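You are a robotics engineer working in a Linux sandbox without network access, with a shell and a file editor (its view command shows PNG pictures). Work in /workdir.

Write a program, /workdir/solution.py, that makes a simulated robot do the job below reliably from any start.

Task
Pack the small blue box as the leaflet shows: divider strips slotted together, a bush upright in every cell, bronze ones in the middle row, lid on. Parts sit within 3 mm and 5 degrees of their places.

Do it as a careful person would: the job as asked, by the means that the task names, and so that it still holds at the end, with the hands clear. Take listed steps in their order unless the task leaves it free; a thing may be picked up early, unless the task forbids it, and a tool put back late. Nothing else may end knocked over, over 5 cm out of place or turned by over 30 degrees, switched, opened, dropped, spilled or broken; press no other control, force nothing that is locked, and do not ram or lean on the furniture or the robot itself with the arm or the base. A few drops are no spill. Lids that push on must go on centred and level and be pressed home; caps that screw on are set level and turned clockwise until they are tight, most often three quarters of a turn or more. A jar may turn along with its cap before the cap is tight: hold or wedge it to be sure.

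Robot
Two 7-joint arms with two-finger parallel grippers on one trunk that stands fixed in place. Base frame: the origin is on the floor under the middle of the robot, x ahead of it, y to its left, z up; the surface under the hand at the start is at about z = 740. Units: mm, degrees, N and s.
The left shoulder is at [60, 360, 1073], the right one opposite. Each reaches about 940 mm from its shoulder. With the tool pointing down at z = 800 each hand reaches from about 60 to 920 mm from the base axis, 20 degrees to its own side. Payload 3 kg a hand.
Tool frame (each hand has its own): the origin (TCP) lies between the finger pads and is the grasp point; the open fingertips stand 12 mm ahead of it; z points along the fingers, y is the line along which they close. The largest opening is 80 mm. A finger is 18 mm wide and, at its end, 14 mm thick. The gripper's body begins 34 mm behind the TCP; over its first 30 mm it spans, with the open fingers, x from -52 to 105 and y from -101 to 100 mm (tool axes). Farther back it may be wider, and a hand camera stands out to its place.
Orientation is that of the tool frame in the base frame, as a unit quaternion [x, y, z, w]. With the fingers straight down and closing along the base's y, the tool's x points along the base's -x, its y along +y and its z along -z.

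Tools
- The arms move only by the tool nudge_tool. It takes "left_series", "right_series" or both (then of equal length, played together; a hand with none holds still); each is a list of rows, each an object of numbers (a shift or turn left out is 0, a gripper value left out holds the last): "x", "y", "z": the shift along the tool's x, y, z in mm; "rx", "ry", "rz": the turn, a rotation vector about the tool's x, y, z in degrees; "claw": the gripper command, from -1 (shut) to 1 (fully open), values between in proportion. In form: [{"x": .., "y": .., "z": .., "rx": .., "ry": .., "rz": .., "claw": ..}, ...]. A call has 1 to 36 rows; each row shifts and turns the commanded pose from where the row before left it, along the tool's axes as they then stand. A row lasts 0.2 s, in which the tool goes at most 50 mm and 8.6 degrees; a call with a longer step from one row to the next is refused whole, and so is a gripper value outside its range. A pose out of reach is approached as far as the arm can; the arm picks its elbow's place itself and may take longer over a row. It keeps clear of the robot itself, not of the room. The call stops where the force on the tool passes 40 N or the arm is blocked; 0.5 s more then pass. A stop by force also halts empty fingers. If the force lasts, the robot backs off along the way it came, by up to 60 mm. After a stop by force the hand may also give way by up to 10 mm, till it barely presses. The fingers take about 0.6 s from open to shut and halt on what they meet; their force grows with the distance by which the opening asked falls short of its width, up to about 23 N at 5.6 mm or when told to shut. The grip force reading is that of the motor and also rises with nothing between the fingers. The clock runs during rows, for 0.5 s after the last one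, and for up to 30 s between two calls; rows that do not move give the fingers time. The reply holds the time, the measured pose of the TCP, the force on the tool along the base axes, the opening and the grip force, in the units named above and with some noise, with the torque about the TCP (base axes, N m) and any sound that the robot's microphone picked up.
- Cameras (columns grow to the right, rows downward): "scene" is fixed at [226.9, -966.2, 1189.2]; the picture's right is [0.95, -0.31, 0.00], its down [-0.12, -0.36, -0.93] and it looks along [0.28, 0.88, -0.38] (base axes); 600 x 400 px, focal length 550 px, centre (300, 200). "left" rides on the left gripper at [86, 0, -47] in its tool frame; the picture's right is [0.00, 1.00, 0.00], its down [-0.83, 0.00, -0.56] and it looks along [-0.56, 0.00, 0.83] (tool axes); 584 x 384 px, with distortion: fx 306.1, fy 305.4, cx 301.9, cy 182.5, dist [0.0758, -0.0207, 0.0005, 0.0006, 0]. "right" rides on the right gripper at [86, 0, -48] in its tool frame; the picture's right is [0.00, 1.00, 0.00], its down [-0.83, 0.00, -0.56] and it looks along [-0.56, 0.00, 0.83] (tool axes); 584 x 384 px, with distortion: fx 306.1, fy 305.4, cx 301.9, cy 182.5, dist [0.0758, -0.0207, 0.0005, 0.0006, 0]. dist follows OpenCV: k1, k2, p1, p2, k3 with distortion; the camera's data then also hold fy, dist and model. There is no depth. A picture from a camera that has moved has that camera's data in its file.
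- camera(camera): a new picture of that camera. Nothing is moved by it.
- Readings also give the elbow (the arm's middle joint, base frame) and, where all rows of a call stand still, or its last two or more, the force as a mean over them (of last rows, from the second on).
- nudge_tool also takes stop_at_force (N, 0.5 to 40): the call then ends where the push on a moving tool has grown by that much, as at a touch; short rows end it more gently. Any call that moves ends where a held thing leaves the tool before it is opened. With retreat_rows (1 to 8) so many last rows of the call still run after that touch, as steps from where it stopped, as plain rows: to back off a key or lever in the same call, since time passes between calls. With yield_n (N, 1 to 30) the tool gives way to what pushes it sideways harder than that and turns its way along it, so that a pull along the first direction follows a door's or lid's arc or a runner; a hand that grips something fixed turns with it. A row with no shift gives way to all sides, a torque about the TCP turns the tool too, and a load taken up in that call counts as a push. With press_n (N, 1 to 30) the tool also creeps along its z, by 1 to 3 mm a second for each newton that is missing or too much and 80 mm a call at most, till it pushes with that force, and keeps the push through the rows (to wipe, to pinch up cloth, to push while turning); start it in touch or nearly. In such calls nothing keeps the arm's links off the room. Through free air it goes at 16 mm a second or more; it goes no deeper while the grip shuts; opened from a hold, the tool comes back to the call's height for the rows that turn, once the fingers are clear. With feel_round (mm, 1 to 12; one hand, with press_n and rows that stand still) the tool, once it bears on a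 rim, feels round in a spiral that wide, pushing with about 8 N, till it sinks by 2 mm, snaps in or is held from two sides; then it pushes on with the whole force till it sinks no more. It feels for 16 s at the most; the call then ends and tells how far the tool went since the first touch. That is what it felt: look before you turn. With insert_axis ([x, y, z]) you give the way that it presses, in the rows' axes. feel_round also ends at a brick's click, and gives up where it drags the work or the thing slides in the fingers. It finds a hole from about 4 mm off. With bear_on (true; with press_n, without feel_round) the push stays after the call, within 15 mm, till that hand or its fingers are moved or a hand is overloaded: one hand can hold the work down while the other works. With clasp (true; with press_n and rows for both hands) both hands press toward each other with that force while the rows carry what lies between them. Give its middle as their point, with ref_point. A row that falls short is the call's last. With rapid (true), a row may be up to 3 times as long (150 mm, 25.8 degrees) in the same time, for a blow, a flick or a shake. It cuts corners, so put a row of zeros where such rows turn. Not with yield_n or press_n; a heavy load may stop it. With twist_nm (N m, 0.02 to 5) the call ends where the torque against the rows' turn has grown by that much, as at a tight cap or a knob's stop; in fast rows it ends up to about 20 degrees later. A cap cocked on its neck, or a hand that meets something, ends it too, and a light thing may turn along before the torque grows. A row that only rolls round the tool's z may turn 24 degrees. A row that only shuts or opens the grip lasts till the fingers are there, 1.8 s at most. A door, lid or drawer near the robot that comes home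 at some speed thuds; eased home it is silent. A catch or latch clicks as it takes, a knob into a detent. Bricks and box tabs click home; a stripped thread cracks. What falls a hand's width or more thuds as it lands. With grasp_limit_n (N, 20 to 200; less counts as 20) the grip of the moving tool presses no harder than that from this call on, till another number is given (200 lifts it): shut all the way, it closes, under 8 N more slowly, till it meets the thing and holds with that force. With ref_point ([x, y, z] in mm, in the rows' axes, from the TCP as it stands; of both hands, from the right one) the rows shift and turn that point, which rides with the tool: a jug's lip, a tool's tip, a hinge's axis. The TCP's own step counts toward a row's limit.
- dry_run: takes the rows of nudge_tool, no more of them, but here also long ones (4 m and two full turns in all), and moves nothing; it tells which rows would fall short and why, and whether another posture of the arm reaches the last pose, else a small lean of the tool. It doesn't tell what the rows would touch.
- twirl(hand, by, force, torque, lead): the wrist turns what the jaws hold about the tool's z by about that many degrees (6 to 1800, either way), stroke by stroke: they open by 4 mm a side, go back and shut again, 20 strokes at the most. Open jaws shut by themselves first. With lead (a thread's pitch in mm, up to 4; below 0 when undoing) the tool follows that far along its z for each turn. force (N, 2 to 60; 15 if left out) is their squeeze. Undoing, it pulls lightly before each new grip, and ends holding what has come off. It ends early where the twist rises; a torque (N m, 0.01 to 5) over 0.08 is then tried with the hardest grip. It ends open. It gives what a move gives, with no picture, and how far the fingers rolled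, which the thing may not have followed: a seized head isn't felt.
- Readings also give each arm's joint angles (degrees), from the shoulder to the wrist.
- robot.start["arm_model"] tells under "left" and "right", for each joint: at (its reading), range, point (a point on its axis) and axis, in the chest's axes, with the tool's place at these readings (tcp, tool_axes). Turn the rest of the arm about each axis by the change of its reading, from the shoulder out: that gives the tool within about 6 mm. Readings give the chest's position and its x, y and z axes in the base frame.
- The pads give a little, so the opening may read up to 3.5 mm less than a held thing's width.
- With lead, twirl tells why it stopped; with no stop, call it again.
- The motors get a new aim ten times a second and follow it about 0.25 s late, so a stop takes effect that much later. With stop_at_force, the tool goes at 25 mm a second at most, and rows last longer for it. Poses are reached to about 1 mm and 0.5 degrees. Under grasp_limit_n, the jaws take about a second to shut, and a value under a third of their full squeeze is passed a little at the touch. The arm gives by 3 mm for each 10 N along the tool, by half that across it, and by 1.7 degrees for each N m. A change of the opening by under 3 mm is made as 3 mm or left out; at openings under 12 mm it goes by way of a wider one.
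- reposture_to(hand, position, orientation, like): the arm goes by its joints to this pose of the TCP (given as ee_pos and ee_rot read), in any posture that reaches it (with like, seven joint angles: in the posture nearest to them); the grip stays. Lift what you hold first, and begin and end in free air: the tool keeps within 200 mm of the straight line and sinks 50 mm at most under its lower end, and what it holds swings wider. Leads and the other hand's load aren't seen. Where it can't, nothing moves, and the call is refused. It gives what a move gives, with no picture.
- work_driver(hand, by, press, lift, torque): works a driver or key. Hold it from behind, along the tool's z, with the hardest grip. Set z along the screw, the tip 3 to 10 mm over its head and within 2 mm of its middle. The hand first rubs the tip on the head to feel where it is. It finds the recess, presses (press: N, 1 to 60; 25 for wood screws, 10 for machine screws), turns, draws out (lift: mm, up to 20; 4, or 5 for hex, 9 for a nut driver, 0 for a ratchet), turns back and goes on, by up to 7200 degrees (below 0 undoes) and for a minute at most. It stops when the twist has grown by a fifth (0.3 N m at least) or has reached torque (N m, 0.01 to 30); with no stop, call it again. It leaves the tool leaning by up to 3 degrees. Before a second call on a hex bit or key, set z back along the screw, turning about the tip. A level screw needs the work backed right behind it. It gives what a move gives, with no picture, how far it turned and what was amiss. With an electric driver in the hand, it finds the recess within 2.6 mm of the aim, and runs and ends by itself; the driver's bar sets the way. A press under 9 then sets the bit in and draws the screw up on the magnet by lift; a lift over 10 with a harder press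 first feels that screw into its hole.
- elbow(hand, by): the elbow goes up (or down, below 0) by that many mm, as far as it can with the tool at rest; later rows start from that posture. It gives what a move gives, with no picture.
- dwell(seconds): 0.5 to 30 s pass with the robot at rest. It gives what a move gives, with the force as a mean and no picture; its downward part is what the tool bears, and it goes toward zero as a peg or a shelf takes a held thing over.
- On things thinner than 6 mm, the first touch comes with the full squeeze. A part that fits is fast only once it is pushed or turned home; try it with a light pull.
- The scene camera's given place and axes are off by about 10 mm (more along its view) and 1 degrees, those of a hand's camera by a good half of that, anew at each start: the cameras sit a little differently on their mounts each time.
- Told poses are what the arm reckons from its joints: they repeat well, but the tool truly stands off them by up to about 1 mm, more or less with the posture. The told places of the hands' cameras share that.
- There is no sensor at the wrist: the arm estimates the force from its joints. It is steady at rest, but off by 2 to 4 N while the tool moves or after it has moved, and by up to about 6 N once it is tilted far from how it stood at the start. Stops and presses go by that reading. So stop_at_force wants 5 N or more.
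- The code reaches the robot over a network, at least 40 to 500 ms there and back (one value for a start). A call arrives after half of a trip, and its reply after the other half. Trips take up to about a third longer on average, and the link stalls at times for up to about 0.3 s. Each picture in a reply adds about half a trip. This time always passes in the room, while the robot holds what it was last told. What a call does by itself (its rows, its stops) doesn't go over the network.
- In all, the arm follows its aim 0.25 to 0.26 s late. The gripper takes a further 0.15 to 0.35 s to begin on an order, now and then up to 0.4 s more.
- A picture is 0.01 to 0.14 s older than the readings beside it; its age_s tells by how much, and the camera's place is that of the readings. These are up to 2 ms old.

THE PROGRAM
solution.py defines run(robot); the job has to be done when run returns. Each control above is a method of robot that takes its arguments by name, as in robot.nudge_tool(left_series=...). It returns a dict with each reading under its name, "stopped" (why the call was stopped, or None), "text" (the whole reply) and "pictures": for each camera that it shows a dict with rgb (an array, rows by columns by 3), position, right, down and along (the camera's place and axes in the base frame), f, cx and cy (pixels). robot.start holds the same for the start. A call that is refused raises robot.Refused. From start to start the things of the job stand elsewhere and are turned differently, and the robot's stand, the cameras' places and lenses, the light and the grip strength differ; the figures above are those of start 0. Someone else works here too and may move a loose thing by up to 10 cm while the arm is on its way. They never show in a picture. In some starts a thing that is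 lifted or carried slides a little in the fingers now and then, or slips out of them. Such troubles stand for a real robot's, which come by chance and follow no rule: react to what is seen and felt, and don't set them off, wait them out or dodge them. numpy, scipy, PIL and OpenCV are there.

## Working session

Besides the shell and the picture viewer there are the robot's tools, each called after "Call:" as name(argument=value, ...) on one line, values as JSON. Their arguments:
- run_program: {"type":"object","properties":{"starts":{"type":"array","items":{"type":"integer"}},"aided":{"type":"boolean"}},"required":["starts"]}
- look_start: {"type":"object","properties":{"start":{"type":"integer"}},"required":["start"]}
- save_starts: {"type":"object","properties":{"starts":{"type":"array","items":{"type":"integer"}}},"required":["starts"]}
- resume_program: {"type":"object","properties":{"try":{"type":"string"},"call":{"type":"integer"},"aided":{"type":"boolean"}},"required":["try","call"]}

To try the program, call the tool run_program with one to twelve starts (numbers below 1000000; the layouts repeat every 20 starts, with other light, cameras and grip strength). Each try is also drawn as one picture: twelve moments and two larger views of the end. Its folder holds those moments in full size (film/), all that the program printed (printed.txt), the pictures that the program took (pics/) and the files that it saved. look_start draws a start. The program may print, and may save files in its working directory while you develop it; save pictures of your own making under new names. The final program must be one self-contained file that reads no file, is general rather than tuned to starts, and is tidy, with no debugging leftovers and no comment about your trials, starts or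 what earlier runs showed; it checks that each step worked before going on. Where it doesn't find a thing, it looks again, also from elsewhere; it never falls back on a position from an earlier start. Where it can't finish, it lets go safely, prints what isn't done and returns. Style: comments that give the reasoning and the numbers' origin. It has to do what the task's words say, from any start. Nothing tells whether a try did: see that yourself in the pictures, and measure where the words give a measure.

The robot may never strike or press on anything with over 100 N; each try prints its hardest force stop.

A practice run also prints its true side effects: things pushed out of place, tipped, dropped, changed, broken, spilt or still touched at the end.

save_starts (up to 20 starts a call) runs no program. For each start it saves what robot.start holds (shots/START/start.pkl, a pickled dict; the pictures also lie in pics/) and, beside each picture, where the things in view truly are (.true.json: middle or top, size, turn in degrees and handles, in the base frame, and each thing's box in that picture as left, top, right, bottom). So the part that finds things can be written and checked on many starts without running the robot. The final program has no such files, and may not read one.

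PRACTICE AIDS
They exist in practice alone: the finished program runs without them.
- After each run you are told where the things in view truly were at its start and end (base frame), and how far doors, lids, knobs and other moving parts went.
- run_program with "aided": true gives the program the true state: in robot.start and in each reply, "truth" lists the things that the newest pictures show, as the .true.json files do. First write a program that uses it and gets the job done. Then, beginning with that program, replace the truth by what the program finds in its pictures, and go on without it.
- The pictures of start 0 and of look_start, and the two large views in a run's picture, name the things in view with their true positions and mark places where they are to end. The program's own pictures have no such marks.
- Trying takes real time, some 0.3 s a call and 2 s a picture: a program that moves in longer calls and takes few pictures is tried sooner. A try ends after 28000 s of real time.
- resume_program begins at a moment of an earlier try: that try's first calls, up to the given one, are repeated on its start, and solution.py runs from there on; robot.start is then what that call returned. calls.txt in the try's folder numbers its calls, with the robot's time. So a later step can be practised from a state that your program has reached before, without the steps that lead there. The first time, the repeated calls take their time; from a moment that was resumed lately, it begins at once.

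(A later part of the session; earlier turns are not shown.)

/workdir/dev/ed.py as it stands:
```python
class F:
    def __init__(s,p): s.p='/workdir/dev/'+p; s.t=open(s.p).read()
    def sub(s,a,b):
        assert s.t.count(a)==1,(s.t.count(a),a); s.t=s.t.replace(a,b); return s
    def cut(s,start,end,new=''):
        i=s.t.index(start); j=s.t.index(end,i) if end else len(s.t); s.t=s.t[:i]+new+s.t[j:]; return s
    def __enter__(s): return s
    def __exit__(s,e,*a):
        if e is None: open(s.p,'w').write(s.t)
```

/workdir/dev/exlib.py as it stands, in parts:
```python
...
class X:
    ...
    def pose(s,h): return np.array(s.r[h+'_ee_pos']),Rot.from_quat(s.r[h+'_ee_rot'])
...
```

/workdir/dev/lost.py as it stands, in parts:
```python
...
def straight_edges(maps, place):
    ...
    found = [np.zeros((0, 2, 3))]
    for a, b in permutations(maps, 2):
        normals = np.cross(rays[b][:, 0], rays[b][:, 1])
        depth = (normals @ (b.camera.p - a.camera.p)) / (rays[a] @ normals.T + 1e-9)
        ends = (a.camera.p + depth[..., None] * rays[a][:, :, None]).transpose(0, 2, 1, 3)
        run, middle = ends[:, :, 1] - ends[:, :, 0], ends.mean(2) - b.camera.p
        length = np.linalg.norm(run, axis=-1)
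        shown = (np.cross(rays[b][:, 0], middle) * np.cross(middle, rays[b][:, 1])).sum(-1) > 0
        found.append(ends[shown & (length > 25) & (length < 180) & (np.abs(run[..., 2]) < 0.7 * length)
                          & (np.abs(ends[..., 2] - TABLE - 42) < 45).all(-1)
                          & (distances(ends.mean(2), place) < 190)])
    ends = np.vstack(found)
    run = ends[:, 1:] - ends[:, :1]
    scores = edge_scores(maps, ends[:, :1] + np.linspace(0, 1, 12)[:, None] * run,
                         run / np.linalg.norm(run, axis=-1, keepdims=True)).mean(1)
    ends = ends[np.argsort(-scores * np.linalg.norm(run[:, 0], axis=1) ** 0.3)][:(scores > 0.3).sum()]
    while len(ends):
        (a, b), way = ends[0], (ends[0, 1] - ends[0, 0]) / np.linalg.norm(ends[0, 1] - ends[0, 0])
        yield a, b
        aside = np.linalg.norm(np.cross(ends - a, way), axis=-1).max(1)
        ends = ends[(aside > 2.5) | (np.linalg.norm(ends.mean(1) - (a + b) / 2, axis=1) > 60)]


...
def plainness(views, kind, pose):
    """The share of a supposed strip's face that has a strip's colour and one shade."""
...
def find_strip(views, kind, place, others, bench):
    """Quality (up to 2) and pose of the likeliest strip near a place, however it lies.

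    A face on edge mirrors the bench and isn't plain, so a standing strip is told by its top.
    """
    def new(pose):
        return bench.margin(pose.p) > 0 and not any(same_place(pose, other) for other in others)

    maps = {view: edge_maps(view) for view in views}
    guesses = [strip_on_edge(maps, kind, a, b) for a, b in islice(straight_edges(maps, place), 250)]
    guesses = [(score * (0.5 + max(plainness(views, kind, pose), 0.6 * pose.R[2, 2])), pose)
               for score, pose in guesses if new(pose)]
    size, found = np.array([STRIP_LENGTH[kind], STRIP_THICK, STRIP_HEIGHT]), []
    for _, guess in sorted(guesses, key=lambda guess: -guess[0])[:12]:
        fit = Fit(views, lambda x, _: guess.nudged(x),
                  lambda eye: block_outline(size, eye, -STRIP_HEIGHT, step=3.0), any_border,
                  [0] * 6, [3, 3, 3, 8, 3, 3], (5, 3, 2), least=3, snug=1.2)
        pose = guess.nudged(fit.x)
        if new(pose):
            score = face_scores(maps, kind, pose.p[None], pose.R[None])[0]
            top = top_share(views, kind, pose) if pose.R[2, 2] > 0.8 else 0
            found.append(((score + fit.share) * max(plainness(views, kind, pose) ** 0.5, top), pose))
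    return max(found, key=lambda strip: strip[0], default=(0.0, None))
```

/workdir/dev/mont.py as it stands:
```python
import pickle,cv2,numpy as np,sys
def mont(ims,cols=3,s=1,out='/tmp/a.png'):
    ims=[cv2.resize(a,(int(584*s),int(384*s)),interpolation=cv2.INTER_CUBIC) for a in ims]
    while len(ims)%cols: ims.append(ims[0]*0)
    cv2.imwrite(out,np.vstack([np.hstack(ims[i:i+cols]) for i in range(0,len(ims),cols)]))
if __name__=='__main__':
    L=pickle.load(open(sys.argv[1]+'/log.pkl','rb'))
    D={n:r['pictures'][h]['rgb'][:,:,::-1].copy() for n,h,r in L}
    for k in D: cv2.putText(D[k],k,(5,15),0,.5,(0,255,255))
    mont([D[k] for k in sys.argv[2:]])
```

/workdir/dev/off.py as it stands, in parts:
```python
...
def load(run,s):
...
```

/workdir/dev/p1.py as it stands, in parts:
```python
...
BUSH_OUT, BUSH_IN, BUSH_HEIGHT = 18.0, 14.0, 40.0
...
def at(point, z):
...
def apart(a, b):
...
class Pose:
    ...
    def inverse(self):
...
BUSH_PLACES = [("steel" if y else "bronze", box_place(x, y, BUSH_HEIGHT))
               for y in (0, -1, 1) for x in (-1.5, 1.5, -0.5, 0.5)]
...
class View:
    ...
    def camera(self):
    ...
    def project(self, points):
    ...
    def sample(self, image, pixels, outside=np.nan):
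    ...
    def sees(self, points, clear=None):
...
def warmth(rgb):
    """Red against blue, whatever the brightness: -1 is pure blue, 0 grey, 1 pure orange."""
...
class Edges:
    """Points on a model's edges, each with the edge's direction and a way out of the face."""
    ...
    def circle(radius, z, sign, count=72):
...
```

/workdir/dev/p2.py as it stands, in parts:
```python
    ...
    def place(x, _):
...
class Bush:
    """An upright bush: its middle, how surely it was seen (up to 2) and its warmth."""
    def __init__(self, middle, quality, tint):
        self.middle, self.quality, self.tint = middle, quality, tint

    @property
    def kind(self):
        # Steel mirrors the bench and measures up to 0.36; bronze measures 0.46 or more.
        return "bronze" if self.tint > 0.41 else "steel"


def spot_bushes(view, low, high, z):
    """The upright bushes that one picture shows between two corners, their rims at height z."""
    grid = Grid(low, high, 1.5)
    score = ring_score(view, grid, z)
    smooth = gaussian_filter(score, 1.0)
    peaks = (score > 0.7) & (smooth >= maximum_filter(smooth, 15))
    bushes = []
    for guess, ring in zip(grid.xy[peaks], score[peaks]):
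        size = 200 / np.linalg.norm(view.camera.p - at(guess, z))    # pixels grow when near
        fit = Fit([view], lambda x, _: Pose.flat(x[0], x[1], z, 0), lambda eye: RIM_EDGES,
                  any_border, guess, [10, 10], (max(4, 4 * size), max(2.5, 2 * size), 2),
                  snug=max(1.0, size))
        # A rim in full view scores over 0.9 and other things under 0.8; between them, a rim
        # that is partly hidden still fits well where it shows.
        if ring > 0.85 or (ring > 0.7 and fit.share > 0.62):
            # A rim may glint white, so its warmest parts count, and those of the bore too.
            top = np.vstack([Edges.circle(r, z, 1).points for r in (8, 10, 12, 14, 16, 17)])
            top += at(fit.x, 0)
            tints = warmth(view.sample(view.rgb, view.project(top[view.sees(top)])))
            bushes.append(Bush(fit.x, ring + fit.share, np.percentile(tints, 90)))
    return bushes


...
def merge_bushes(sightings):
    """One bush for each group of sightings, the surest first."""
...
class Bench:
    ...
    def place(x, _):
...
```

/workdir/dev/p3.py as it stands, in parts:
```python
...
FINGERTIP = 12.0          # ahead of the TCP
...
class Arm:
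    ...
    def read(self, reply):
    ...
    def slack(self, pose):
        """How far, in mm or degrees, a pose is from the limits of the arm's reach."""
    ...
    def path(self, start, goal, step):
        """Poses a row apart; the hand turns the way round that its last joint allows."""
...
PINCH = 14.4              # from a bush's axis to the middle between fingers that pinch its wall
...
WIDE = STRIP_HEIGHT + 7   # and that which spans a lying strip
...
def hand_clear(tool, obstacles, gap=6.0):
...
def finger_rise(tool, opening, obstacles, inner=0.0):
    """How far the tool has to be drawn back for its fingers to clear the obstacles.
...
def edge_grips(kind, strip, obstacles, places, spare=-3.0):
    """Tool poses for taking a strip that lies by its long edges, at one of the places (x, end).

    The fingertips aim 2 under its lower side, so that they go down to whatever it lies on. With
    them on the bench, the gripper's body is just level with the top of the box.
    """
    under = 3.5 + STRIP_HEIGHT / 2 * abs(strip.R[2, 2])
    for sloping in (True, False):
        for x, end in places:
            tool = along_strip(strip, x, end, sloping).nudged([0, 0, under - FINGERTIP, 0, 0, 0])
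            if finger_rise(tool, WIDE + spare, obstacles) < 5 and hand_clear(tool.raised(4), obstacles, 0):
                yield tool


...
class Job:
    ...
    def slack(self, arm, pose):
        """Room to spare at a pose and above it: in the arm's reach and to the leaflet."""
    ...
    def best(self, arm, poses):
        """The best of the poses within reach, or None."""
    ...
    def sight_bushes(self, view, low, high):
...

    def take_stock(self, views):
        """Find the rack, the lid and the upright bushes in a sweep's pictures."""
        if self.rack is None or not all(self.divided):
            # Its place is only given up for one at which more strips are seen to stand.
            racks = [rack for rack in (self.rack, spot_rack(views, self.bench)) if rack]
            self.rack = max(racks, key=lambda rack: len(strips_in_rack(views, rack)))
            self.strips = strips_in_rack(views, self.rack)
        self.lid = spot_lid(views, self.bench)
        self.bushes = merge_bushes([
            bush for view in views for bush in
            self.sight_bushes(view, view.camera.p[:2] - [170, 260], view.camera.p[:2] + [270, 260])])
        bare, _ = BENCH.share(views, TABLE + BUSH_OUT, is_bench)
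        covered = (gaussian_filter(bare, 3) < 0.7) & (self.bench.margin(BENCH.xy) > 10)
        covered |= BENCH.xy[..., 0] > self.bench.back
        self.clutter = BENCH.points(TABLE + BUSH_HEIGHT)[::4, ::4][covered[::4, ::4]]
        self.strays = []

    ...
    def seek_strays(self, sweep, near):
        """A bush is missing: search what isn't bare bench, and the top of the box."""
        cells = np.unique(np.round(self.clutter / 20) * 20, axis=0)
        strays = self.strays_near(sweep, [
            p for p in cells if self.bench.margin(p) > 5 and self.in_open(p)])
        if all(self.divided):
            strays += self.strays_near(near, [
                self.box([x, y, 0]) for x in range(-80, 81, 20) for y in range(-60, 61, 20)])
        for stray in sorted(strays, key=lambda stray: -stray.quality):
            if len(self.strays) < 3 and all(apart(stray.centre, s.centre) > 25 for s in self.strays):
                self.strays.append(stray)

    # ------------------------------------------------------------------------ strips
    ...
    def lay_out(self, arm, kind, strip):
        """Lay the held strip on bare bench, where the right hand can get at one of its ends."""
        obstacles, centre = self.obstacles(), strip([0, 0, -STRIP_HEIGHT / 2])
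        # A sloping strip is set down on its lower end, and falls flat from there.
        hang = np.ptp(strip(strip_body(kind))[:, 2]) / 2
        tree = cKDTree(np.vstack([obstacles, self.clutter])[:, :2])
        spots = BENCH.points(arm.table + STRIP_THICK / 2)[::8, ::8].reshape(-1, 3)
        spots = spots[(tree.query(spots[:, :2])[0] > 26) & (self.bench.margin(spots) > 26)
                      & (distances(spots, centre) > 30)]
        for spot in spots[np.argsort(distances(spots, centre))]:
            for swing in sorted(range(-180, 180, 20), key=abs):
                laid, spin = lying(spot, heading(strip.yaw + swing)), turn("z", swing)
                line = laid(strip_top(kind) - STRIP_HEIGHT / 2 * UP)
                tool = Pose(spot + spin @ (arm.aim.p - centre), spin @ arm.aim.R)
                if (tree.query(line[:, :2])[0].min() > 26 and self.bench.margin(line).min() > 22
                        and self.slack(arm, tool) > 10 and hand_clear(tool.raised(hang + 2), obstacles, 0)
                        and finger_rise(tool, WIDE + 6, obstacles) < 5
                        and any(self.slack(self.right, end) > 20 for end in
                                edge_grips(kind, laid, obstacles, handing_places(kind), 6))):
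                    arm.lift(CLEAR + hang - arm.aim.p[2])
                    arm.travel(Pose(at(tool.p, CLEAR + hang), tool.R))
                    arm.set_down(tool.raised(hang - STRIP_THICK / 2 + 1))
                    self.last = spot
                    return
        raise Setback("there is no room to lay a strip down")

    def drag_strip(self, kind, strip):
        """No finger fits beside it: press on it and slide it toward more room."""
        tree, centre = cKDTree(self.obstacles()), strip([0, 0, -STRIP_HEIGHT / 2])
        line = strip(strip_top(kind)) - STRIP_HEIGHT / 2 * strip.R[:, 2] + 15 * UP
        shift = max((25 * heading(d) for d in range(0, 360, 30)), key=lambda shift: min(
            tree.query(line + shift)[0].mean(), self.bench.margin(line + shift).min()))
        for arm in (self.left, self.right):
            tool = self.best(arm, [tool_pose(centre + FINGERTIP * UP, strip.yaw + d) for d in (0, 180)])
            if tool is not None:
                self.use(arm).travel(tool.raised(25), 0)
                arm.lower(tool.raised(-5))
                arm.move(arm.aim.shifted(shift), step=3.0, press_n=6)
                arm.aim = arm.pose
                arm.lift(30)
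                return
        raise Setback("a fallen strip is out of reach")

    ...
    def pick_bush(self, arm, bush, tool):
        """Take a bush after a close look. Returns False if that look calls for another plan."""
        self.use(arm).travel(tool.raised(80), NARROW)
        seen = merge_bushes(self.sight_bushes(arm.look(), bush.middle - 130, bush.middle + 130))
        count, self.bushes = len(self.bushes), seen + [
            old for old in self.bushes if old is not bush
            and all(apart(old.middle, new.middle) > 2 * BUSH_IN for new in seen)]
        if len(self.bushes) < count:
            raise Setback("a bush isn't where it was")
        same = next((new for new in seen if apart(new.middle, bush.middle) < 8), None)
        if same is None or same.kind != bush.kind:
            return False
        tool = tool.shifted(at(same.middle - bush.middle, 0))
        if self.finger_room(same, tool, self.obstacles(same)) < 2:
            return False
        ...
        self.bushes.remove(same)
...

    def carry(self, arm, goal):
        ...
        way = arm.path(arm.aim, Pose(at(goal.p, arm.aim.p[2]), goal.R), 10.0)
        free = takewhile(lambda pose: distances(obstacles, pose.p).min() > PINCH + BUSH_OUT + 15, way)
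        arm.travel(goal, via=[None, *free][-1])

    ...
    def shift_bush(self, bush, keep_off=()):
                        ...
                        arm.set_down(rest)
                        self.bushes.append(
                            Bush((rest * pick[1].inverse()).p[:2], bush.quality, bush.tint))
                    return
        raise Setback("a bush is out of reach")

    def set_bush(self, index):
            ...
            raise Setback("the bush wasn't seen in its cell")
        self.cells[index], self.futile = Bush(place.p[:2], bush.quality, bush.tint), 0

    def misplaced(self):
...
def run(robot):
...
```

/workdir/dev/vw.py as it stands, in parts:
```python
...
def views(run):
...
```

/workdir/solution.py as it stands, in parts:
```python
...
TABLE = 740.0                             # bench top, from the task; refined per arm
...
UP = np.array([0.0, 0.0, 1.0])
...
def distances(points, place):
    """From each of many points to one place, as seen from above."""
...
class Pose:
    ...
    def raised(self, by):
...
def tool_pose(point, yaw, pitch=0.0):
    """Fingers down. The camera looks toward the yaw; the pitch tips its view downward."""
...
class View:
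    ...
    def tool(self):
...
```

View /tmp/a.png

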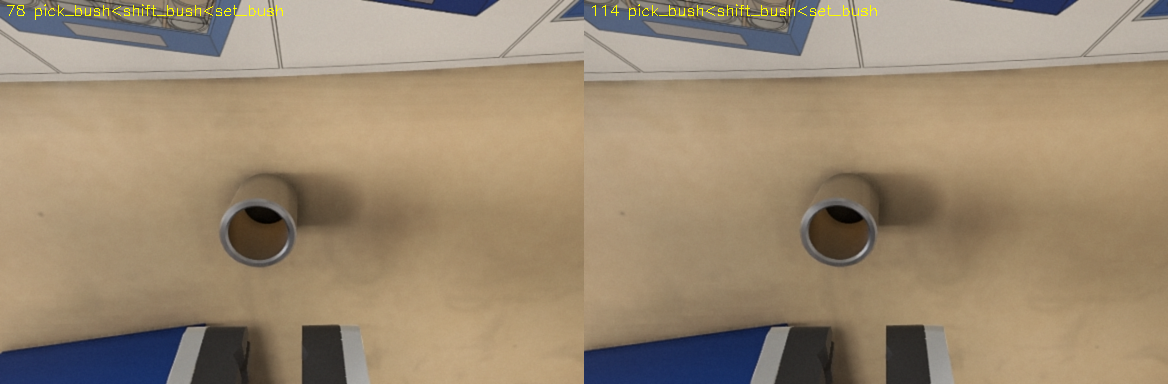

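```bash
cd /workdir; ls runs | sed 's/_start.*//' | uniq -c | tr '\n' ' '; cat > dev/t38.py <<'E'
exec(open('dev/vw.py').read())
import glob
part=int(sys.argv[1])
runs=sorted(os.path.basename(os.path.dirname(p)) for p in glob.glob('runs/0*/views.pkl') if os.path.basename(os.path.dirname(p))[:3]>='012')
out=[]
for r in runs[part::2]:
    try: V=views(r)
    except Exception as e: print(r,e); continue
    known={}
    for v in V:
        for t in v.truth:
            if 'bush' in t['name'] and t.get('tilt',0)<2 and t['centre'][2] in (760,764): known[tuple(t['centre'])]=t['name'][0]
    for v in V:
        if not v.who.startswith(('sweep','pick_bush','circle<measure_box<inspect')): continue
        clear=v.clear()
        for c,k in known.items():
            if any(k2!=k and apart(c,c2)<8 for c2,k2 in known.items()): continue
            if c[2]==764 and not v.who.startswith('circle'): continue
            if c[2]==760 and v.who.startswith('circle'): continue
            z=v.arm.table+40+(3.5 if c[2]==764 else 0)
            p=np.array([c[0],c[1],z])
            if not v.sees(p[None],clear)[0]: continue
            if v.who.startswith('sweep') and v.i>12 and v.i%3: continue
            for b in spot_bushes(v,p-27,p+27,z):
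                if apart(b.middle,p)<5:
                    rings={}
                    for rad in (6,8,10,12,13,14,15,16,17,18):
                        P=Edges.circle(rad,z,1).points+at(b.middle,0)
                        col=v.sample(v.rgb,v.project(P)); col[~v.sees(P,clear)]=np.nan; rings[rad]=col
                    out.append(dict(run=r,i=v.i,who=v.who[:6],k=k,z=c[2],tint=b.tint,q=b.quality,m=b.middle,cam=v.camera.p,rings=rings))
    print(r,len(out),flush=True)
pickle.dump(out,open(f'/tmp/tint{part}.pkl','wb'))
E
(OMP_NUM_THREADS=1 timeout 560 python dev/t38.py 0 > /tmp/o0 2>&1 &  OMP_NUM_THREADS=1 timeout 560 python dev/t38.py 1 > /tmp/o1 2>&1; wait); tail -3 /tmp/o0 /tmp/o1
```

```text
      1 002       1 003       6 004       3 005       3 006       6 007       8 008       1 009       8 010       1 011       1 012       6 013       1 014       6 015       2 016      10 017       8 018       8 019       8 020      12 021       8 022      12 023 tail: option used in invalid context -- 3
```

```bash
cd /workdir; tail -n 3 /tmp/o0; tail -n 3 /tmp/o1; ls -la /tmp/tint*.pkl; cat > dev/t39.py <<'E'
exec(open('dev/vw.py').read())
import warnings; warnings.simplefilter('ignore')
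D=pickle.load(open('/tmp/tint0.pkl','rb'))+pickle.load(open('/tmp/tint1.pkl','rb'))
print(len(D))
def W(d,rs): return warmth(np.vstack([d['rings'][r] for r in rs]))
def RG(d,rs):
    c=np.vstack([d['rings'][r] for r in rs]); return (c[:,0]-c[:,1])/(c[:,0]+c[:,1]+8)
F={'cur':lambda d:d['tint']}
for nm,rs in (('rim',(15,16,17)),('rim16',(16,)),('bore',(8,10,12)),('all',(8,10,12,14,16,17)),('rimw',(14,15,16,17,18))):
    for p in (25,50,75,90):
        F[f'{nm}{p}']=lambda d,rs=rs,p=p:np.nanpercentile(W(d,rs),p)
        F[f'rg_{nm}{p}']=lambda d,rs=rs,p=p:np.nanpercentile(RG(d,rs),p)
F['mean_all']=lambda d:np.nanmean(W(d,(8,10,12,14,16,17)))
F['mean_rim']=lambda d:np.nanmean(W(d,(15,16,17)))
F['rim90+bore50']=lambda d:(np.nanpercentile(W(d,(15,16,17)),90)+np.nanpercentile(W(d,(8,10,12)),50))/2
F['rim75+bore75']=lambda d:(np.nanpercentile(W(d,(15,16,17)),75)+np.nanpercentile(W(d,(8,10,12)),75))/2
for who in ('sweep<','pick_b','circle'):
    S=[d for d in D if d['who']==who]; print(who,len(S))
    k=np.array([d['k']=='b' for d in S])
    for n,f in F.items():
        x=np.array([f(d) for d in S]); s,b=x[~k],x[k]
        gap=(np.nanpercentile(b,.2)-np.nanpercentile(s,99.8))/(np.nanmedian(b)-np.nanmedian(s))
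        print('  %-14s steel'%n,np.nanpercentile(s,[50,99,99.8,100]),'bronze',np.nanpercentile(b,[0,.2,1,50]),'gap %.2f'%gap)
E
python dev/t39.py
```

```text
023_start68 8316
023_start74 8472
023_start78 8738
023_start79 6658
023_start82 6799
023_start84 6905
-rw-r--r-- 1 agent agent   391028 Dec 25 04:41 /tmp/tint.pkl
-rw-r--r-- 1 agent agent 63499458 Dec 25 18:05 /tmp/tint1.pklTraceback (most recent call last):
  File "/workdir/dev/t39.py", line 3, in <module>
    D=pickle.load(open('/tmp/tint0.pkl','rb'))+pickle.load(open('/tmp/tint1.pkl','rb'))
                  ~~~~^^^^^^^^^^^^^^^^^^^^^^^
FileNotFoundError: [Errno 2] No such file or directory: '/tmp/tint0.pkl'
```

```bash
cd /workdir; sed -i 's/runs\[part::2\]/runs[part::4]/' dev/t38.py; (OMP_NUM_THREADS=1 timeout 570 python dev/t38.py 0 > /tmp/o0 2>&1 &  OMP_NUM_THREADS=1 timeout 570 python dev/t38.py 2 > /tmp/o1 2>&1; wait); sed -i "s#^D=.*#D=sum((pickle.load(open(f'/tmp/tint{i}.pkl','rb')) for i in range(3)),[])#" dev/t39.py; python dev/t39.py
```

```text
16536
sweep< 7425
  cur            steel [0.27 0.4  0.44 0.46] bronze [0.39 0.43 0.48 0.71] gap -0.02
  rim25          steel [0.07 0.13 0.14 0.15] bronze [0.06 0.09 0.17 0.4 ] gap -0.16
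  rg_rim25       steel [0.03 0.05 0.06 0.06] bronze [0.01 0.01 0.04 0.15] gap -0.35
  rim50          steel [0.08 0.14 0.15 0.17] bronze [0.09 0.12 0.23 0.42] gap -0.09
  rg_rim50       steel [0.03 0.06 0.07 0.08] bronze [0.02 0.03 0.06 0.17] gap -0.28
  rim75          steel [0.1  0.16 0.18 0.19] bronze [0.12 0.16 0.27 0.44] gap -0.04
  rg_rim75       steel [0.04 0.07 0.08 0.09] bronze [0.04 0.05 0.08 0.18] gap -0.17
  rim90          steel [0.13 0.2  0.21 0.23] bronze [0.13 0.19 0.32 0.47] gap -0.06
  rg_rim90       steel [0.05 0.08 0.09 0.11] bronze [0.05 0.07 0.1  0.18] gap -0.14
  rim1625        steel [0.07 0.13 0.14 0.15] bronze [0.05 0.08 0.14 0.4 ] gap -0.17
  rg_rim1625     steel [0.02 0.05 0.06 0.07] bronze [-0.01  0.    0.03  0.15] gap -0.44
  rim1650        steel [0.08 0.14 0.15 0.17] bronze [0.06 0.1  0.19 0.42] gap -0.16
  rg_rim1650     steel [0.03 0.06 0.07 0.08] bronze [0.   0.02 0.04 0.16] gap -0.38
  rim1675        steel [0.09 0.16 0.17 0.19] bronze [0.07 0.12 0.24 0.43] gap -0.14
  rg_rim1675     steel [0.04 0.06 0.07 0.08] bronze [0.01 0.03 0.06 0.17] gap -0.34
  rim1690        steel [0.1  0.17 0.18 0.2 ] bronze [0.08 0.13 0.26 0.44] gap -0.15
  rg_rim1690     steel [0.04 0.07 0.08 0.09] bronze [0.01 0.04 0.07 0.18] gap -0.35
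  bore25         steel [0.22 0.31 0.34 0.36] bronze [0.13 0.19 0.22 0.62] gap -0.37
  rg_bore25      steel [0.09 0.12 0.14 0.15] bronze [0.05 0.08 0.09 0.25] gap -0.34
  bore50         steel [0.25 0.35 0.39 0.41] bronze [0.18 0.25 0.3  0.66] gap -0.34
  rg_bore50      steel [0.09 0.14 0.16 0.18] bronze [0.08 0.1  0.12 0.27] gap -0.31
  bore75         steel [0.27 0.39 0.43 0.46] bronze [0.28 0.34 0.39 0.7 ] gap -0.21
  rg_bore75      steel [0.1  0.16 0.18 0.2 ] bronze [0.11 0.14 0.16 0.28] gap -0.22
  bore90         steel [0.28 0.45 0.48 0.51] bronze [0.33 0.4  0.44 0.74] gap -0.17
  rg_bore90      steel [0.11 0.2  0.23 0.25] bronze [0.13 0.16 0.18 0.3 ] gap -0.37
  all25          steel [0.1  0.15 0.16 0.17] bronze [0.11 0.16 0.23 0.42] gap -0.02
  rg_all25       steel [0.04 0.06 0.07 0.08] bronze [0.04 0.05 0.07 0.16] gap -0.20
  all50          steel [0.17 0.25 0.26 0.3 ] bronze [0.27 0.32 0.36 0.57] gap 0.15
  rg_all50       steel [0.07 0.1  0.11 0.12] bronze [0.1  0.11 0.13 0.23] gap 0.03
  all75          steel [0.25 0.35 0.39 0.41] bronze [0.33 0.38 0.42 0.66] gap -0.01
  rg_all75       steel [0.09 0.14 0.16 0.18] bronze [0.13 0.14 0.17 0.27] gap -0.08
  all90          steel [0.27 0.4  0.44 0.46] bronze [0.39 0.43 0.48 0.71] gap -0.02
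  rg_all90       steel [0.11 0.17 0.19 0.21] bronze [0.15 0.17 0.19 0.29] gap -0.14
  rimw25         steel [0.08 0.14 0.14 0.15] bronze [0.08 0.11 0.2  0.39] gap -0.09
  rg_rimw25      steel [0.03 0.05 0.06 0.07] bronze [0.02 0.02 0.05 0.15] gap -0.32
  rimw50         steel [0.09 0.15 0.16 0.17] bronze [0.12 0.18 0.26 0.43] gap 0.05
  rg_rimw50      steel [0.04 0.06 0.07 0.08] bronze [0.04 0.06 0.08 0.17] gap -0.11
  rimw75         steel [0.13 0.19 0.21 0.22] bronze [0.17 0.24 0.32 0.47] gap 0.11
  rg_rimw75      steel [0.05 0.08 0.09 0.11] bronze [0.06 0.09 0.1  0.19] gap -0.02
  rimw90         steel [0.17 0.24 0.25 0.26] bronze [0.19 0.32 0.41 0.55] gap 0.18
  rg_rimw90      steel [0.07 0.1  0.11 0.12] bronze [0.08 0.11 0.14 0.21] gap 0.01
  mean_all       steel [0.17 0.23 0.24 0.26] bronze [0.28 0.33 0.36 0.54] gap 0.22
  mean_rim       steel [0.09 0.15 0.16 0.17] bronze [0.09 0.13 0.23 0.42] gap -0.08
  rim90+bore50   steel [0.19 0.24 0.26 0.26] bronze [0.27 0.34 0.36 0.56] gap 0.21
  rim75+bore75   steel [0.18 0.25 0.26 0.27] bronze [0.31 0.36 0.39 0.56] gap 0.27
pick_b 1000
  cur            steel [0.27 0.36 0.39 0.43] bronze [0.48 0.54 0.59 0.76] gap 0.30
  rim25          steel [0.06 0.09 0.1  0.1 ] bronze [0.07 0.11 0.18 0.44] gap 0.02
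  rg_rim25       steel [0.02 0.04 0.04 0.04] bronze [0.01 0.02 0.03 0.17] gap -0.13
  rim50          steel [0.07 0.11 0.12 0.13] bronze [0.12 0.15 0.24 0.47] gap 0.08
  rg_rim50       steel [0.03 0.04 0.05 0.05] bronze [0.02 0.03 0.07 0.18] gap -0.12
  rim75          steel [0.09 0.16 0.19 0.19] bronze [0.21 0.21 0.31 0.49] gap 0.07
  rg_rim75       steel [0.04 0.06 0.07 0.08] bronze [0.05 0.05 0.1  0.19] gap -0.11
  rim90          steel [0.14 0.21 0.23 0.23] bronze [0.26 0.27 0.4  0.51] gap 0.11
  rg_rim90       steel [0.06 0.08 0.08 0.08] bronze [0.08 0.08 0.14 0.2 ] gap 0.01
  rim1625        steel [0.06 0.09 0.09 0.1 ] bronze [0.05 0.08 0.11 0.46] gap -0.03
  rg_rim1625     steel [0.03 0.04 0.04 0.04] bronze [0.01 0.01 0.02 0.18] gap -0.19
  rim1650        steel [0.07 0.11 0.12 0.14] bronze [0.09 0.13 0.21 0.48] gap 0.01
  rg_rim1650     steel [0.03 0.05 0.05 0.06] bronze [0.01 0.02 0.03 0.19] gap -0.19
  rim1675        steel [0.08 0.16 0.19 0.19] bronze [0.11 0.15 0.26 0.49] gap -0.10
  rg_rim1675     steel [0.03 0.06 0.07 0.08] bronze [0.02 0.03 0.07 0.19] gap -0.29
  rim1690        steel [0.09 0.18 0.22 0.22] bronze [0.16 0.19 0.32 0.5 ] gap -0.06
  rg_rim1690     steel [0.04 0.06 0.07 0.08] bronze [0.03 0.03 0.1  0.2 ] gap -0.25
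  bore25         steel [0.22 0.28 0.29 0.32] bronze [0.23 0.23 0.25 0.67] gap -0.14
  rg_bore25      steel [0.08 0.11 0.12 0.13] bronze [0.1  0.1  0.11 0.27] gap -0.07
  bore50         steel [0.25 0.32 0.33 0.37] bronze [0.4  0.43 0.51 0.71] gap 0.23
  rg_bore50      steel [0.09 0.12 0.13 0.15] bronze [0.17 0.19 0.22 0.29] gap 0.28
  bore75         steel [0.27 0.35 0.38 0.42] bronze [0.45 0.52 0.58 0.75] gap 0.28
  rg_bore75      steel [0.1  0.14 0.14 0.16] bronze [0.2  0.21 0.24 0.31] gap 0.33
  bore90         steel [0.28 0.38 0.41 0.44] bronze [0.47 0.54 0.6  0.78] gap 0.27
  rg_bore90      steel [0.11 0.15 0.16 0.17] bronze [0.21 0.23 0.25 0.33] gap 0.29
  all25          steel [0.08 0.11 0.11 0.12] bronze [0.18 0.19 0.29 0.47] gap 0.20
  rg_all25       steel [0.03 0.05 0.05 0.05] bronze [0.05 0.05 0.09 0.18] gap 0.02
  all50          steel [0.18 0.25 0.26 0.28] bronze [0.45 0.46 0.47 0.63] gap 0.46
  rg_all50       steel [0.07 0.1  0.1  0.11] bronze [0.18 0.18 0.19 0.26] gap 0.43
  all75          steel [0.25 0.32 0.33 0.38] bronze [0.47 0.5  0.55 0.72] gap 0.35
  rg_all75       steel [0.09 0.12 0.13 0.15] bronze [0.2  0.2  0.22 0.29] gap 0.35
  all90          steel [0.27 0.36 0.39 0.43] bronze [0.48 0.54 0.59 0.76] gap 0.30
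  rg_all90       steel [0.1  0.14 0.15 0.17] bronze [0.21 0.22 0.24 0.32] gap 0.33
  rimw25         steel [0.07 0.09 0.1  0.1 ] bronze [0.1  0.13 0.21 0.41] gap 0.10
  rg_rimw25      steel [0.03 0.04 0.04 0.04] bronze [0.02 0.03 0.05 0.16] gap -0.10
  rimw50         steel [0.08 0.11 0.12 0.13] bronze [0.2  0.21 0.28 0.47] gap 0.22
  rg_rimw50      steel [0.03 0.05 0.05 0.05] bronze [0.06 0.06 0.09 0.18] gap 0.06
  rimw75         steel [0.14 0.19 0.19 0.2 ] bronze [0.28 0.29 0.39 0.5 ] gap 0.26
  rg_rimw75      steel [0.06 0.07 0.08 0.08] bronze [0.09 0.1  0.14 0.19] gap 0.14
  rimw90         steel [0.2  0.24 0.25 0.25] bronze [0.39 0.43 0.48 0.54] gap 0.54
  rg_rimw90      steel [0.08 0.09 0.1  0.1 ] bronze [0.14 0.16 0.19 0.21] gap 0.47
  mean_all       steel [0.17 0.21 0.23 0.25] bronze [0.41 0.43 0.45 0.59] gap 0.49
  mean_rim       steel [0.08 0.13 0.13 0.14] bronze [0.17 0.17 0.25 0.46] gap 0.10
  rim90+bore50   steel [0.19 0.24 0.25 0.27] bronze [0.44 0.47 0.5  0.61] gap 0.54
  rim75+bore75   steel [0.18 0.22 0.24 0.26] bronze [0.46 0.48 0.49 0.61] gap 0.55
circle 8111
  cur            steel [0.06 0.08 0.09 0.09] bronze [0.33 0.38 0.41 0.48] gap 0.70
  rim25          steel [0.03 0.06 0.06 0.06] bronze [-0.    0.13  0.2   0.4 ] gap 0.18
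  rg_rim25       steel [0.02 0.03 0.03 0.03] bronze [0.   0.02 0.04 0.16] gap -0.08
  rim50          steel [0.05 0.07 0.07 0.08] bronze [0.07 0.21 0.29 0.43] gap 0.35
  rg_rim50       steel [0.02 0.03 0.04 0.04] bronze [0.03 0.04 0.09 0.17] gap 0.05
  rim75          steel [0.06 0.08 0.09 0.09] bronze [0.18 0.26 0.34 0.45] gap 0.43
  rg_rim75       steel [0.03 0.04 0.04 0.04] bronze [0.05 0.07 0.12 0.18] gap 0.19
  rim90          steel [0.07 0.1  0.11 0.11] bronze [0.2  0.32 0.39 0.47] gap 0.51
  rg_rim90       steel [0.03 0.05 0.05 0.06] bronze [0.07 0.1  0.14 0.19] gap 0.28
  rim1625        steel [0.04 0.07 0.07 0.07] bronze [0.01 0.11 0.18 0.42] gap 0.09
  rg_rim1625     steel [0.02 0.03 0.04 0.04] bronze [-0.02  0.01  0.03  0.17] gap -0.21
  rim1650        steel [0.05 0.08 0.08 0.08] bronze [0.07 0.17 0.27 0.44] gap 0.23
  rg_rim1650     steel [0.03 0.04 0.04 0.04] bronze [0.01 0.02 0.07 0.17] gap -0.11
  rim1675        steel [0.06 0.08 0.09 0.09] bronze [0.12 0.23 0.32 0.45] gap 0.36
  rg_rim1675     steel [0.03 0.04 0.04 0.05] bronze [0.02 0.04 0.1  0.18] gap -0.03
  rim1690        steel [0.07 0.09 0.1  0.11] bronze [0.17 0.25 0.34 0.47] gap 0.37
  rg_rim1690     steel [0.03 0.04 0.05 0.06] bronze [0.02 0.05 0.12 0.19] gap 0.01
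  bore25         steel [-0.65 -0.36 -0.26 -0.24] bronze [-0.61 -0.58 -0.55 -0.23] gap -0.74
  rg_bore25      steel [-0.37 -0.1  -0.06 -0.05] bronze [-0.33 -0.32 -0.28 -0.05] gap -0.80
  bore50         steel [-0.51 -0.24 -0.21 -0.14] bronze [-0.47 -0.43 -0.39 -0.03] gap -0.46
  rg_bore50      steel [-0.21 -0.05 -0.03 -0.01] bronze [-0.2  -0.15 -0.12  0.05] gap -0.46
  bore75         steel [-0.36 -0.13 -0.09  0.06] bronze [-0.36 -0.34 -0.33  0.12] gap -0.53
  rg_bore75      steel [-0.11 -0.    0.01  0.03] bronze [-0.09 -0.09 -0.07  0.11] gap -0.44
  bore90         steel [-0.27 -0.01  0.02  0.12] bronze [-0.32 -0.3  -0.29  0.24] gap -0.63
  rg_bore90      steel [-0.06  0.03  0.06  0.08] bronze [-0.07 -0.06 -0.05  0.16] gap -0.54
  all25          steel [-0.51 -0.26 -0.21 -0.16] bronze [-0.47 -0.43 -0.39 -0.03] gap -0.45
  rg_all25       steel [-0.21 -0.05 -0.03 -0.02] bronze [-0.2  -0.15 -0.12  0.05] gap -0.46
  all50          steel [-0.19 -0.02  0.    0.02] bronze [-0.27 -0.24 -0.11  0.31] gap -0.49
  rg_all50       steel [-0.03  0.01  0.02  0.02] bronze [-0.04  0.    0.05  0.15] gap -0.09
  all75          steel [0.03 0.06 0.07 0.07] bronze [0.07 0.28 0.34 0.44] gap 0.53
  rg_all75       steel [0.02 0.03 0.03 0.04] bronze [0.04 0.13 0.14 0.18] gap 0.62
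  all90          steel [0.06 0.08 0.09 0.09] bronze [0.33 0.38 0.41 0.48] gap 0.70
  rg_all90       steel [0.03 0.04 0.05 0.06] bronze [0.14 0.17 0.17 0.2 ] gap 0.72
  rimw25         steel [-0.01  0.03  0.04  0.05] bronze [-0.    0.13  0.22  0.37] gap 0.24
  rg_rimw25      steel [0.01 0.02 0.02 0.03] bronze [0.02 0.03 0.07 0.16] gap 0.07
  rimw50         steel [0.04 0.06 0.07 0.07] bronze [0.07 0.24 0.32 0.42] gap 0.46
  rg_rimw50      steel [0.02 0.03 0.03 0.04] bronze [0.03 0.07 0.12 0.17] gap 0.22
  rimw75         steel [0.06 0.08 0.09 0.09] bronze [0.29 0.35 0.39 0.46] gap 0.64
  rg_rimw75      steel [0.03 0.04 0.04 0.04] bronze [0.1  0.14 0.16 0.19] gap 0.59
  rimw90         steel [0.07 0.12 0.13 0.14] bronze [0.37 0.42 0.45 0.49] gap 0.69
  rg_rimw90      steel [0.04 0.06 0.07 0.09] bronze [0.16 0.18 0.19 0.21] gap 0.64
  mean_all       steel [-0.25 -0.12 -0.08 -0.05] bronze [-0.13 -0.02 -0.01  0.19] gap 0.14
  mean_rim       steel [0.04 0.07 0.07 0.07] bronze [0.11 0.2  0.27 0.42] gap 0.34
  rim90+bore50   steel [-0.22 -0.09 -0.08 -0.03] bronze [0.   0.02 0.03 0.23] gap 0.23
  rim75+bore75   steel [-0.15 -0.03 -0.01  0.06] bronze [0.04 0.05 0.06 0.29] gap 0.13
```

```bash
cd /workdir; cat > dev/t40.py <<'E'
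exec(open('dev/vw.py').read())
import warnings; warnings.simplefilter('ignore')
D=sum((pickle.load(open(f'/tmp/tint{i}.pkl','rb')) for i in range(3)),[])
def P(rs,p): return np.array([np.nanpercentile(warmth(np.vstack([d['rings'][r] for r in rs])),p) for d in D])
k=np.array([d['k']=='b' for d in D]); who=np.array([d['who'] for d in D])
rim={p:P((14,15,16,17,18),p) for p in (75,85,90)}; al={p:P((8,10,12,14,16,17),p) for p in (75,80,90)}; bore={p:P((8,10,12),p) for p in (50,75)}
F={}
for a in rim:
    for b in al: F[f'rim{a}+all{b}']=(rim[a]+al[b])/2
    for b in bore: F[f'rim{a}+max(bore{b})']=(rim[a]+np.maximum(rim[a],bore[b]))/2
for n,x in F.items():
    print('%-20s'%n,end='')
    for w in ('sweep<','pick_b','circle'):
        s,b=x[~k&(who==w)],x[k&(who==w)]
        print(' |',np.percentile(s,[99.8,100]),np.percentile(b,[0,.2]),end='')
    print()
E
python dev/t40.py
```

```text
rim75+all75          | [0.27 0.27] [0.32 0.37] | [0.25 0.27] [0.47 0.49] | [0.08 0.08] [0.22 0.33]
rim75+all80          | [0.27 0.28] [0.33 0.38] | [0.26 0.29] [0.48 0.5 ] | [0.08 0.08] [0.22 0.34]
rim75+all90          | [0.29 0.3 ] [0.35 0.4 ] | [0.28 0.3 ] [0.48 0.51] | [0.09 0.09] [0.34 0.38]
rim75+max(bore50)    | [0.26 0.27] [0.31 0.36] | [0.24 0.27] [0.48 0.48] | [0.09 0.09] [0.29 0.36]
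rim75+max(bore75)    | [0.28 0.29] [0.34 0.38] | [0.27 0.29] [0.48 0.5 ] | [0.09 0.09] [0.29 0.36]
rim85+all75          | [0.28 0.29] [0.33 0.38] | [0.28 0.3 ] [0.48 0.49] | [0.08 0.09] [0.26 0.36]
rim85+all80          | [0.28 0.3 ] [0.34 0.39] | [0.28 0.31] [0.48 0.5 ] | [0.09 0.09] [0.26 0.37]
rim85+all90          | [0.3  0.31] [0.36 0.41] | [0.3  0.32] [0.49 0.52] | [0.1 0.1] [0.35 0.4 ]
rim85+max(bore50)    | [0.27 0.29] [0.33 0.39] | [0.27 0.29] [0.49 0.49] | [0.11 0.11] [0.33 0.4 ]
rim85+max(bore75)    | [0.29 0.31] [0.34 0.4 ] | [0.3  0.32] [0.49 0.51] | [0.11 0.11] [0.33 0.4 ]
rim90+all75          | [0.28 0.3 ] [0.34 0.39] | [0.28 0.3 ] [0.48 0.5 ] | [0.1 0.1] [0.29 0.37]
rim90+all80          | [0.29 0.31] [0.35 0.4 ] | [0.29 0.31] [0.48 0.51] | [0.1  0.11] [0.29 0.38]
rim90+all90          | [0.31 0.33] [0.37 0.42] | [0.31 0.33] [0.49 0.52] | [0.11 0.12] [0.36 0.41]
rim90+max(bore50)    | [0.28 0.3 ] [0.34 0.4 ] | [0.28 0.3 ] [0.49 0.5 ] | [0.13 0.14] [0.37 0.42]
rim90+max(bore75)    | [0.3  0.32] [0.35 0.42] | [0.3  0.32] [0.49 0.52] | [0.13 0.14] [0.37 0.42]
```

```bash
cd /workdir; python - <<'E'
exec(open('/workdir/dev/ed.py').read())
with F('p2.py') as f:
    f.sub('''        self.middle, self.quality, self.tint = middle, quality, tint

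    @property
    def kind(self):
        # Steel mirrors the bench and measures up to 0.36; bronze measures 0.46 or more.
        return "bronze" if self.tint > 0.41 else "steel"
''','''        self.middle, self.quality, self.tint = middle, quality, tint
        # Steel mirrors the bench and measures up to 0.32; bronze seldom under 0.42.
        self.kind = "bronze" if tint > 0.37 else "steel"


def bush_tint(view, middle):
    """A bush's warmth. Bronze may glint white on its rim, and steel mirror the bench in its
    bore, so the warmer parts of both count; a bore that shows the blue box doesn't."""
    def tint(radii, percentile):
        points = middle + np.vstack([Edges.circle(radius, 0, 1).points for radius in radii])
        tints = warmth(view.sample(view.rgb, view.project(points[view.sees(points)])))
        return np.percentile(tints, percentile) if len(tints) else 0.0

    rim, bore = tint(np.arange(BUSH_IN, BUSH_OUT + 1), 90), tint((8, 10, 12), 75)
    return (rim + max(rim, bore)) / 2
''')
    f.sub('''            # A rim may glint white, so its warmest parts count, and those of the bore too.
            top = np.vstack([Edges.circle(r, z, 1).points for r in (8, 10, 12, 14, 16, 17)])
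            top += at(fit.x, 0)
            tints = warmth(view.sample(view.rgb, view.project(top[view.sees(top)])))
            bushes.append(Bush(fit.x, ring + fit.share, np.percentile(tints, 90)))
''','''            bushes.append(Bush(fit.x, ring + fit.share, bush_tint(view, at(fit.x, z))))
''')
with F('p3.py') as f:
    f.sub('''    def take_stock(self, views):
''','''    def note_bushes(self, bushes):
        """If there is one for each empty cell, their kinds go by rank: the warmest are bronze."""
        self.bushes = sorted(bushes, key=lambda bush: -bush.tint)
        needed = [kind for (kind, _), bush in zip(BUSH_PLACES, self.cells) if bush is None]
        if len(bushes) == len(needed):
            for bush, kind in zip(self.bushes, needed):
                bush.kind = kind

    def take_stock(self, views):
''')
    f.sub('''        self.bushes = merge_bushes([
            bush for view in views for bush in
            self.sight_bushes(view, view.camera.p[:2] - [170, 260], view.camera.p[:2] + [270, 260])])
''','''        self.note_bushes(merge_bushes([
            bush for view in views for bush in self.sight_bushes(
                view, view.camera.p[:2] - [170, 260], view.camera.p[:2] + [270, 260])]))
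''')
    f.sub('''        count, self.bushes = len(self.bushes), seen + [
            old for old in self.bushes if old is not bush
            and all(apart(old.middle, new.middle) > 2 * BUSH_IN for new in seen)]
''','''        count = len(self.bushes)
        self.note_bushes(seen + [old for old in self.bushes if old is not bush and all(
            apart(old.middle, new.middle) > 2 * BUSH_IN for new in seen)])
''')
    f.sub('''                        self.bushes.append(
                            Bush((rest * pick[1].inverse()).p[:2], bush.quality, bush.tint))
''','''                        bush.middle = (rest * pick[1].inverse()).p[:2]
                        self.bushes.append(bush)
''')
    f.sub('''        self.cells[index], self.futile = Bush(place.p[:2], bush.quality, bush.tint), 0
''','''        bush.middle, self.cells[index], self.futile = place.p[:2], bush, 0
''')
E
dev/mk.sh; cat dev/mk.sh; python - <<'E'
exec(open('dev/vw.py').read())
V=views('023_start85')
for i in (78,114):
    v=V[i]; m=np.array([829.,-47])
    print([(x.middle,x.quality,x.tint,x.kind) for x in spot_bushes(v,m-130,m+130,v.arm.table+40)])
E
awk 'length>100 {print FILENAME": "FNR": "length}' dev/p1.py dev/p2.py dev/stray.py dev/lost.py dev/p3.py
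```

```text
2352 solution.py
#!/bin/bash
cd /workdir; cat dev/p1.py dev/p2.py dev/stray.py dev/lost.py dev/p3.py > solution.py
[ "$1" = final ] || cat dev/tail.py >> solution.py
python -m py_compile solution.py && rm -rf __pycache__; wc -l solution.py
[(array([829.7 , -47.51]), np.float32(1.9354494), np.float32(0.31873977), 'steel')]
[(array([829.72, -47.31]), np.float32(1.913407), np.float32(0.32081378), 'steel')]
dev/lost.py: 54: 103
dev/lost.py: 61: 102
dev/lost.py: 139: 101
dev/p3.py: 292: 107
dev/p3.py: 533: 101
dev/p3.py: 676: 106
dev/p3.py: 694: 104
dev/p3.py: 800: 102
```

```bash
cd /workdir; python - <<'E'
exec(open('/workdir/dev/ed.py').read())
with F('lost.py') as f:
    f.sub('''        found.append(ends[shown & (length > 25) & (length < 180) & (np.abs(run[..., 2]) < 0.7 * length)
                          & (np.abs(ends[..., 2] - TABLE - 42) < 45).all(-1)
                          & (distances(ends.mean(2), place) < 190)])
''','''        shaped = (length > 25) & (length < 180) & (np.abs(run[..., 2]) < 0.7 * length)
        low = (np.abs(ends[..., 2] - TABLE - 42) < 45).all(-1)
        found.append(ends[shown & shaped & low & (distances(ends.mean(2), place) < 190)])
''')
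    f.sub('''    ends = ends[np.argsort(-scores * np.linalg.norm(run[:, 0], axis=1) ** 0.3)][:(scores > 0.3).sum()]
''','''    order = np.argsort(-scores * np.linalg.norm(run[:, 0], axis=1) ** 0.3)
    ends = ends[order[:(scores > 0.3).sum()]]
''')
    f.sub('''            found.append(((score + fit.share) * max(plainness(views, kind, pose) ** 0.5, top), pose))
''','''            likeness = max(plainness(views, kind, pose) ** 0.5, top)
            found.append(((score + fit.share) * likeness, pose))
''')
with F('p3.py') as f:
    f.sub('''            if finger_rise(tool, WIDE + spare, obstacles) < 5 and hand_clear(tool.raised(4), obstacles, 0):
''','''            if (finger_rise(tool, WIDE + spare, obstacles) < 5
                    and hand_clear(tool.raised(4), obstacles, 0)):
''')
    f.sub('''            if len(self.strays) < 3 and all(apart(stray.centre, s.centre) > 25 for s in self.strays):
                self.strays.append(stray)
''','''            if all(apart(stray.centre, other.centre) > 25 for other in self.strays):
                self.strays.append(stray)
        del self.strays[3:]
''')
    f.sub('''                        and self.slack(arm, tool) > 10 and hand_clear(tool.raised(hang + 2), obstacles, 0)
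''','''                        and self.slack(arm, tool) > 10
                        and hand_clear(tool.raised(hang + 2), obstacles, 0)
''')
    f.sub('''            tool = self.best(arm, [tool_pose(centre + FINGERTIP * UP, strip.yaw + d) for d in (0, 180)])
''','''            tool = self.best(arm, [tool_pose(centre + FINGERTIP * UP, strip.yaw + d)
                                   for d in (0, 180)])
''')
    f.sub('''        free = takewhile(lambda pose: distances(obstacles, pose.p).min() > PINCH + BUSH_OUT + 15, way)
''','''        gap = PINCH + BUSH_OUT + 15
        free = takewhile(lambda pose: distances(obstacles, pose.p).min() > gap, way)
''')
E
dev/mk.sh final; awk 'length>100 {print FILENAME": "FNR": "length}' solution.py
python - <<'E'
import ast,collections,re
src=open('/workdir/solution.py').read(); t=ast.parse(src)
loads=collections.Counter(n.id for n in ast.walk(t) if isinstance(n,ast.Name) and isinstance(n.ctx,ast.Load))
attrs=collections.Counter(n.attr for n in ast.walk(t) if isinstance(n,ast.Attribute) and isinstance(n.ctx,ast.Load))
for n in t.body:
    names=[]
    if isinstance(n,(ast.FunctionDef,ast.ClassDef)): names=[n.name]
    elif isinstance(n,ast.Assign): names=[x.id for tt in n.targets for x in ast.walk(tt) if isinstance(x,ast.Name)]
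    elif isinstance(n,(ast.Import,ast.ImportFrom)): names=[a.asname or a.name for a in n.names]
    for m in names:
        if not loads[m]: print('unused global',m)
    if isinstance(n,ast.ClassDef):
        for m in n.body:
            if isinstance(m,ast.FunctionDef) and not m.name.startswith('__') and not attrs[m.name]: print('unused method',n.name,m.name)
for n in ast.walk(t):
    if isinstance(n,ast.Attribute) and isinstance(n.ctx,ast.Store) and not attrs[n.attr]: print('unused attr',n.attr)
    if isinstance(n,ast.FunctionDef):
        st={x.id for x in ast.walk(n) if isinstance(x,ast.Name) and isinstance(x.ctx,ast.Store)}|{a.arg for a in n.args.args}
        ld={x.id for x in ast.walk(n) if isinstance(x,ast.Name) and isinstance(x.ctx,ast.Load)}
        if st-ld-{'_','self'}: print(n.name,st-ld-{'_','self'})
import builtins
defined={x.id for x in ast.walk(t) if isinstance(x,ast.Name) and isinstance(x.ctx,ast.Store)}|{n.name for n in ast.walk(t) if isinstance(n,(ast.FunctionDef,ast.ClassDef,ast.ExceptHandler))}|{a.arg for a in ast.walk(t) if isinstance(a,ast.arg)}|{a.asname or a.name for n in ast.walk(t) if isinstance(n,(ast.Import,ast.ImportFrom)) for a in n.names}
print('undefined',set(loads)-defined-set(dir(builtins)))
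E
grep -n -i "trial\|start \|starts\|run \|runs\|earlier\|debug\|measured\|seldom\|score" solution.py | grep '#\|"""' 
```

```text
2271 solution.py
darker_outside {'outside', 'inside'}
any_border {'outside', 'inside'}
edge_grips {'kind'}
__init__ {'count'}
unused attr low
undefined set()
15:# Sizes of the parts, measured in calibrated pictures.
17:BOX = np.array([178.5, 134.5, 46.6])      # outside; the box's own x runs along its long side
24:RACK = np.array([111.0, 140.0, 15.0])     # its x runs along the grooves
225:    """A level raster; rows run along the base's x and columns along its y."""
431:    """The fit that starts at the guess if it is good, else the best of those round it."""
513:        # Steel mirrors the bench and measures up to 0.32; bronze seldom under 0.42.
541:        # A rim in full view scores over 0.9 and other things under 0.8; between them, a rim
607:    LEAFLET_RUN = 0.53      # it leans back by 28 degrees: so much for each mm of height
626:        # It may stand a few degrees askew, so each half of its foot is measured.
741:    # In its place it scores 0.7 or more; shifted along itself or raised, about 0.5.
875:    """For each of 8 directions, how clearly an edge runs that way near each pixel (0 to 1).
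928:    """Refine a guess. The quality adds the fit's share to the edges' score, so it is up to 2."""
1010:    """How clearly the pictures show an edge through each point that runs that way."""
1066:    """The best score and pose of a strip that has the piece from a to b in a long edge."""
1108:    """The pose of a strip that lies on its face and runs that way."""
1163:        self.aim = self.pose      # rows count from the commanded pose, not from the measured one
1468:PATIENCE = 10             # fresh starts without a part going in, before the job is given up
1659:        # Real ones score 1.35 to 1.85; chance likenesses seldom pass 1.3.
1716:        # The guides take about a millimetre of error, so the box is measured from two heights
1753:                # In full view, real ones score 1.5 to 1.85; chance likenesses stay under 1.4.
```

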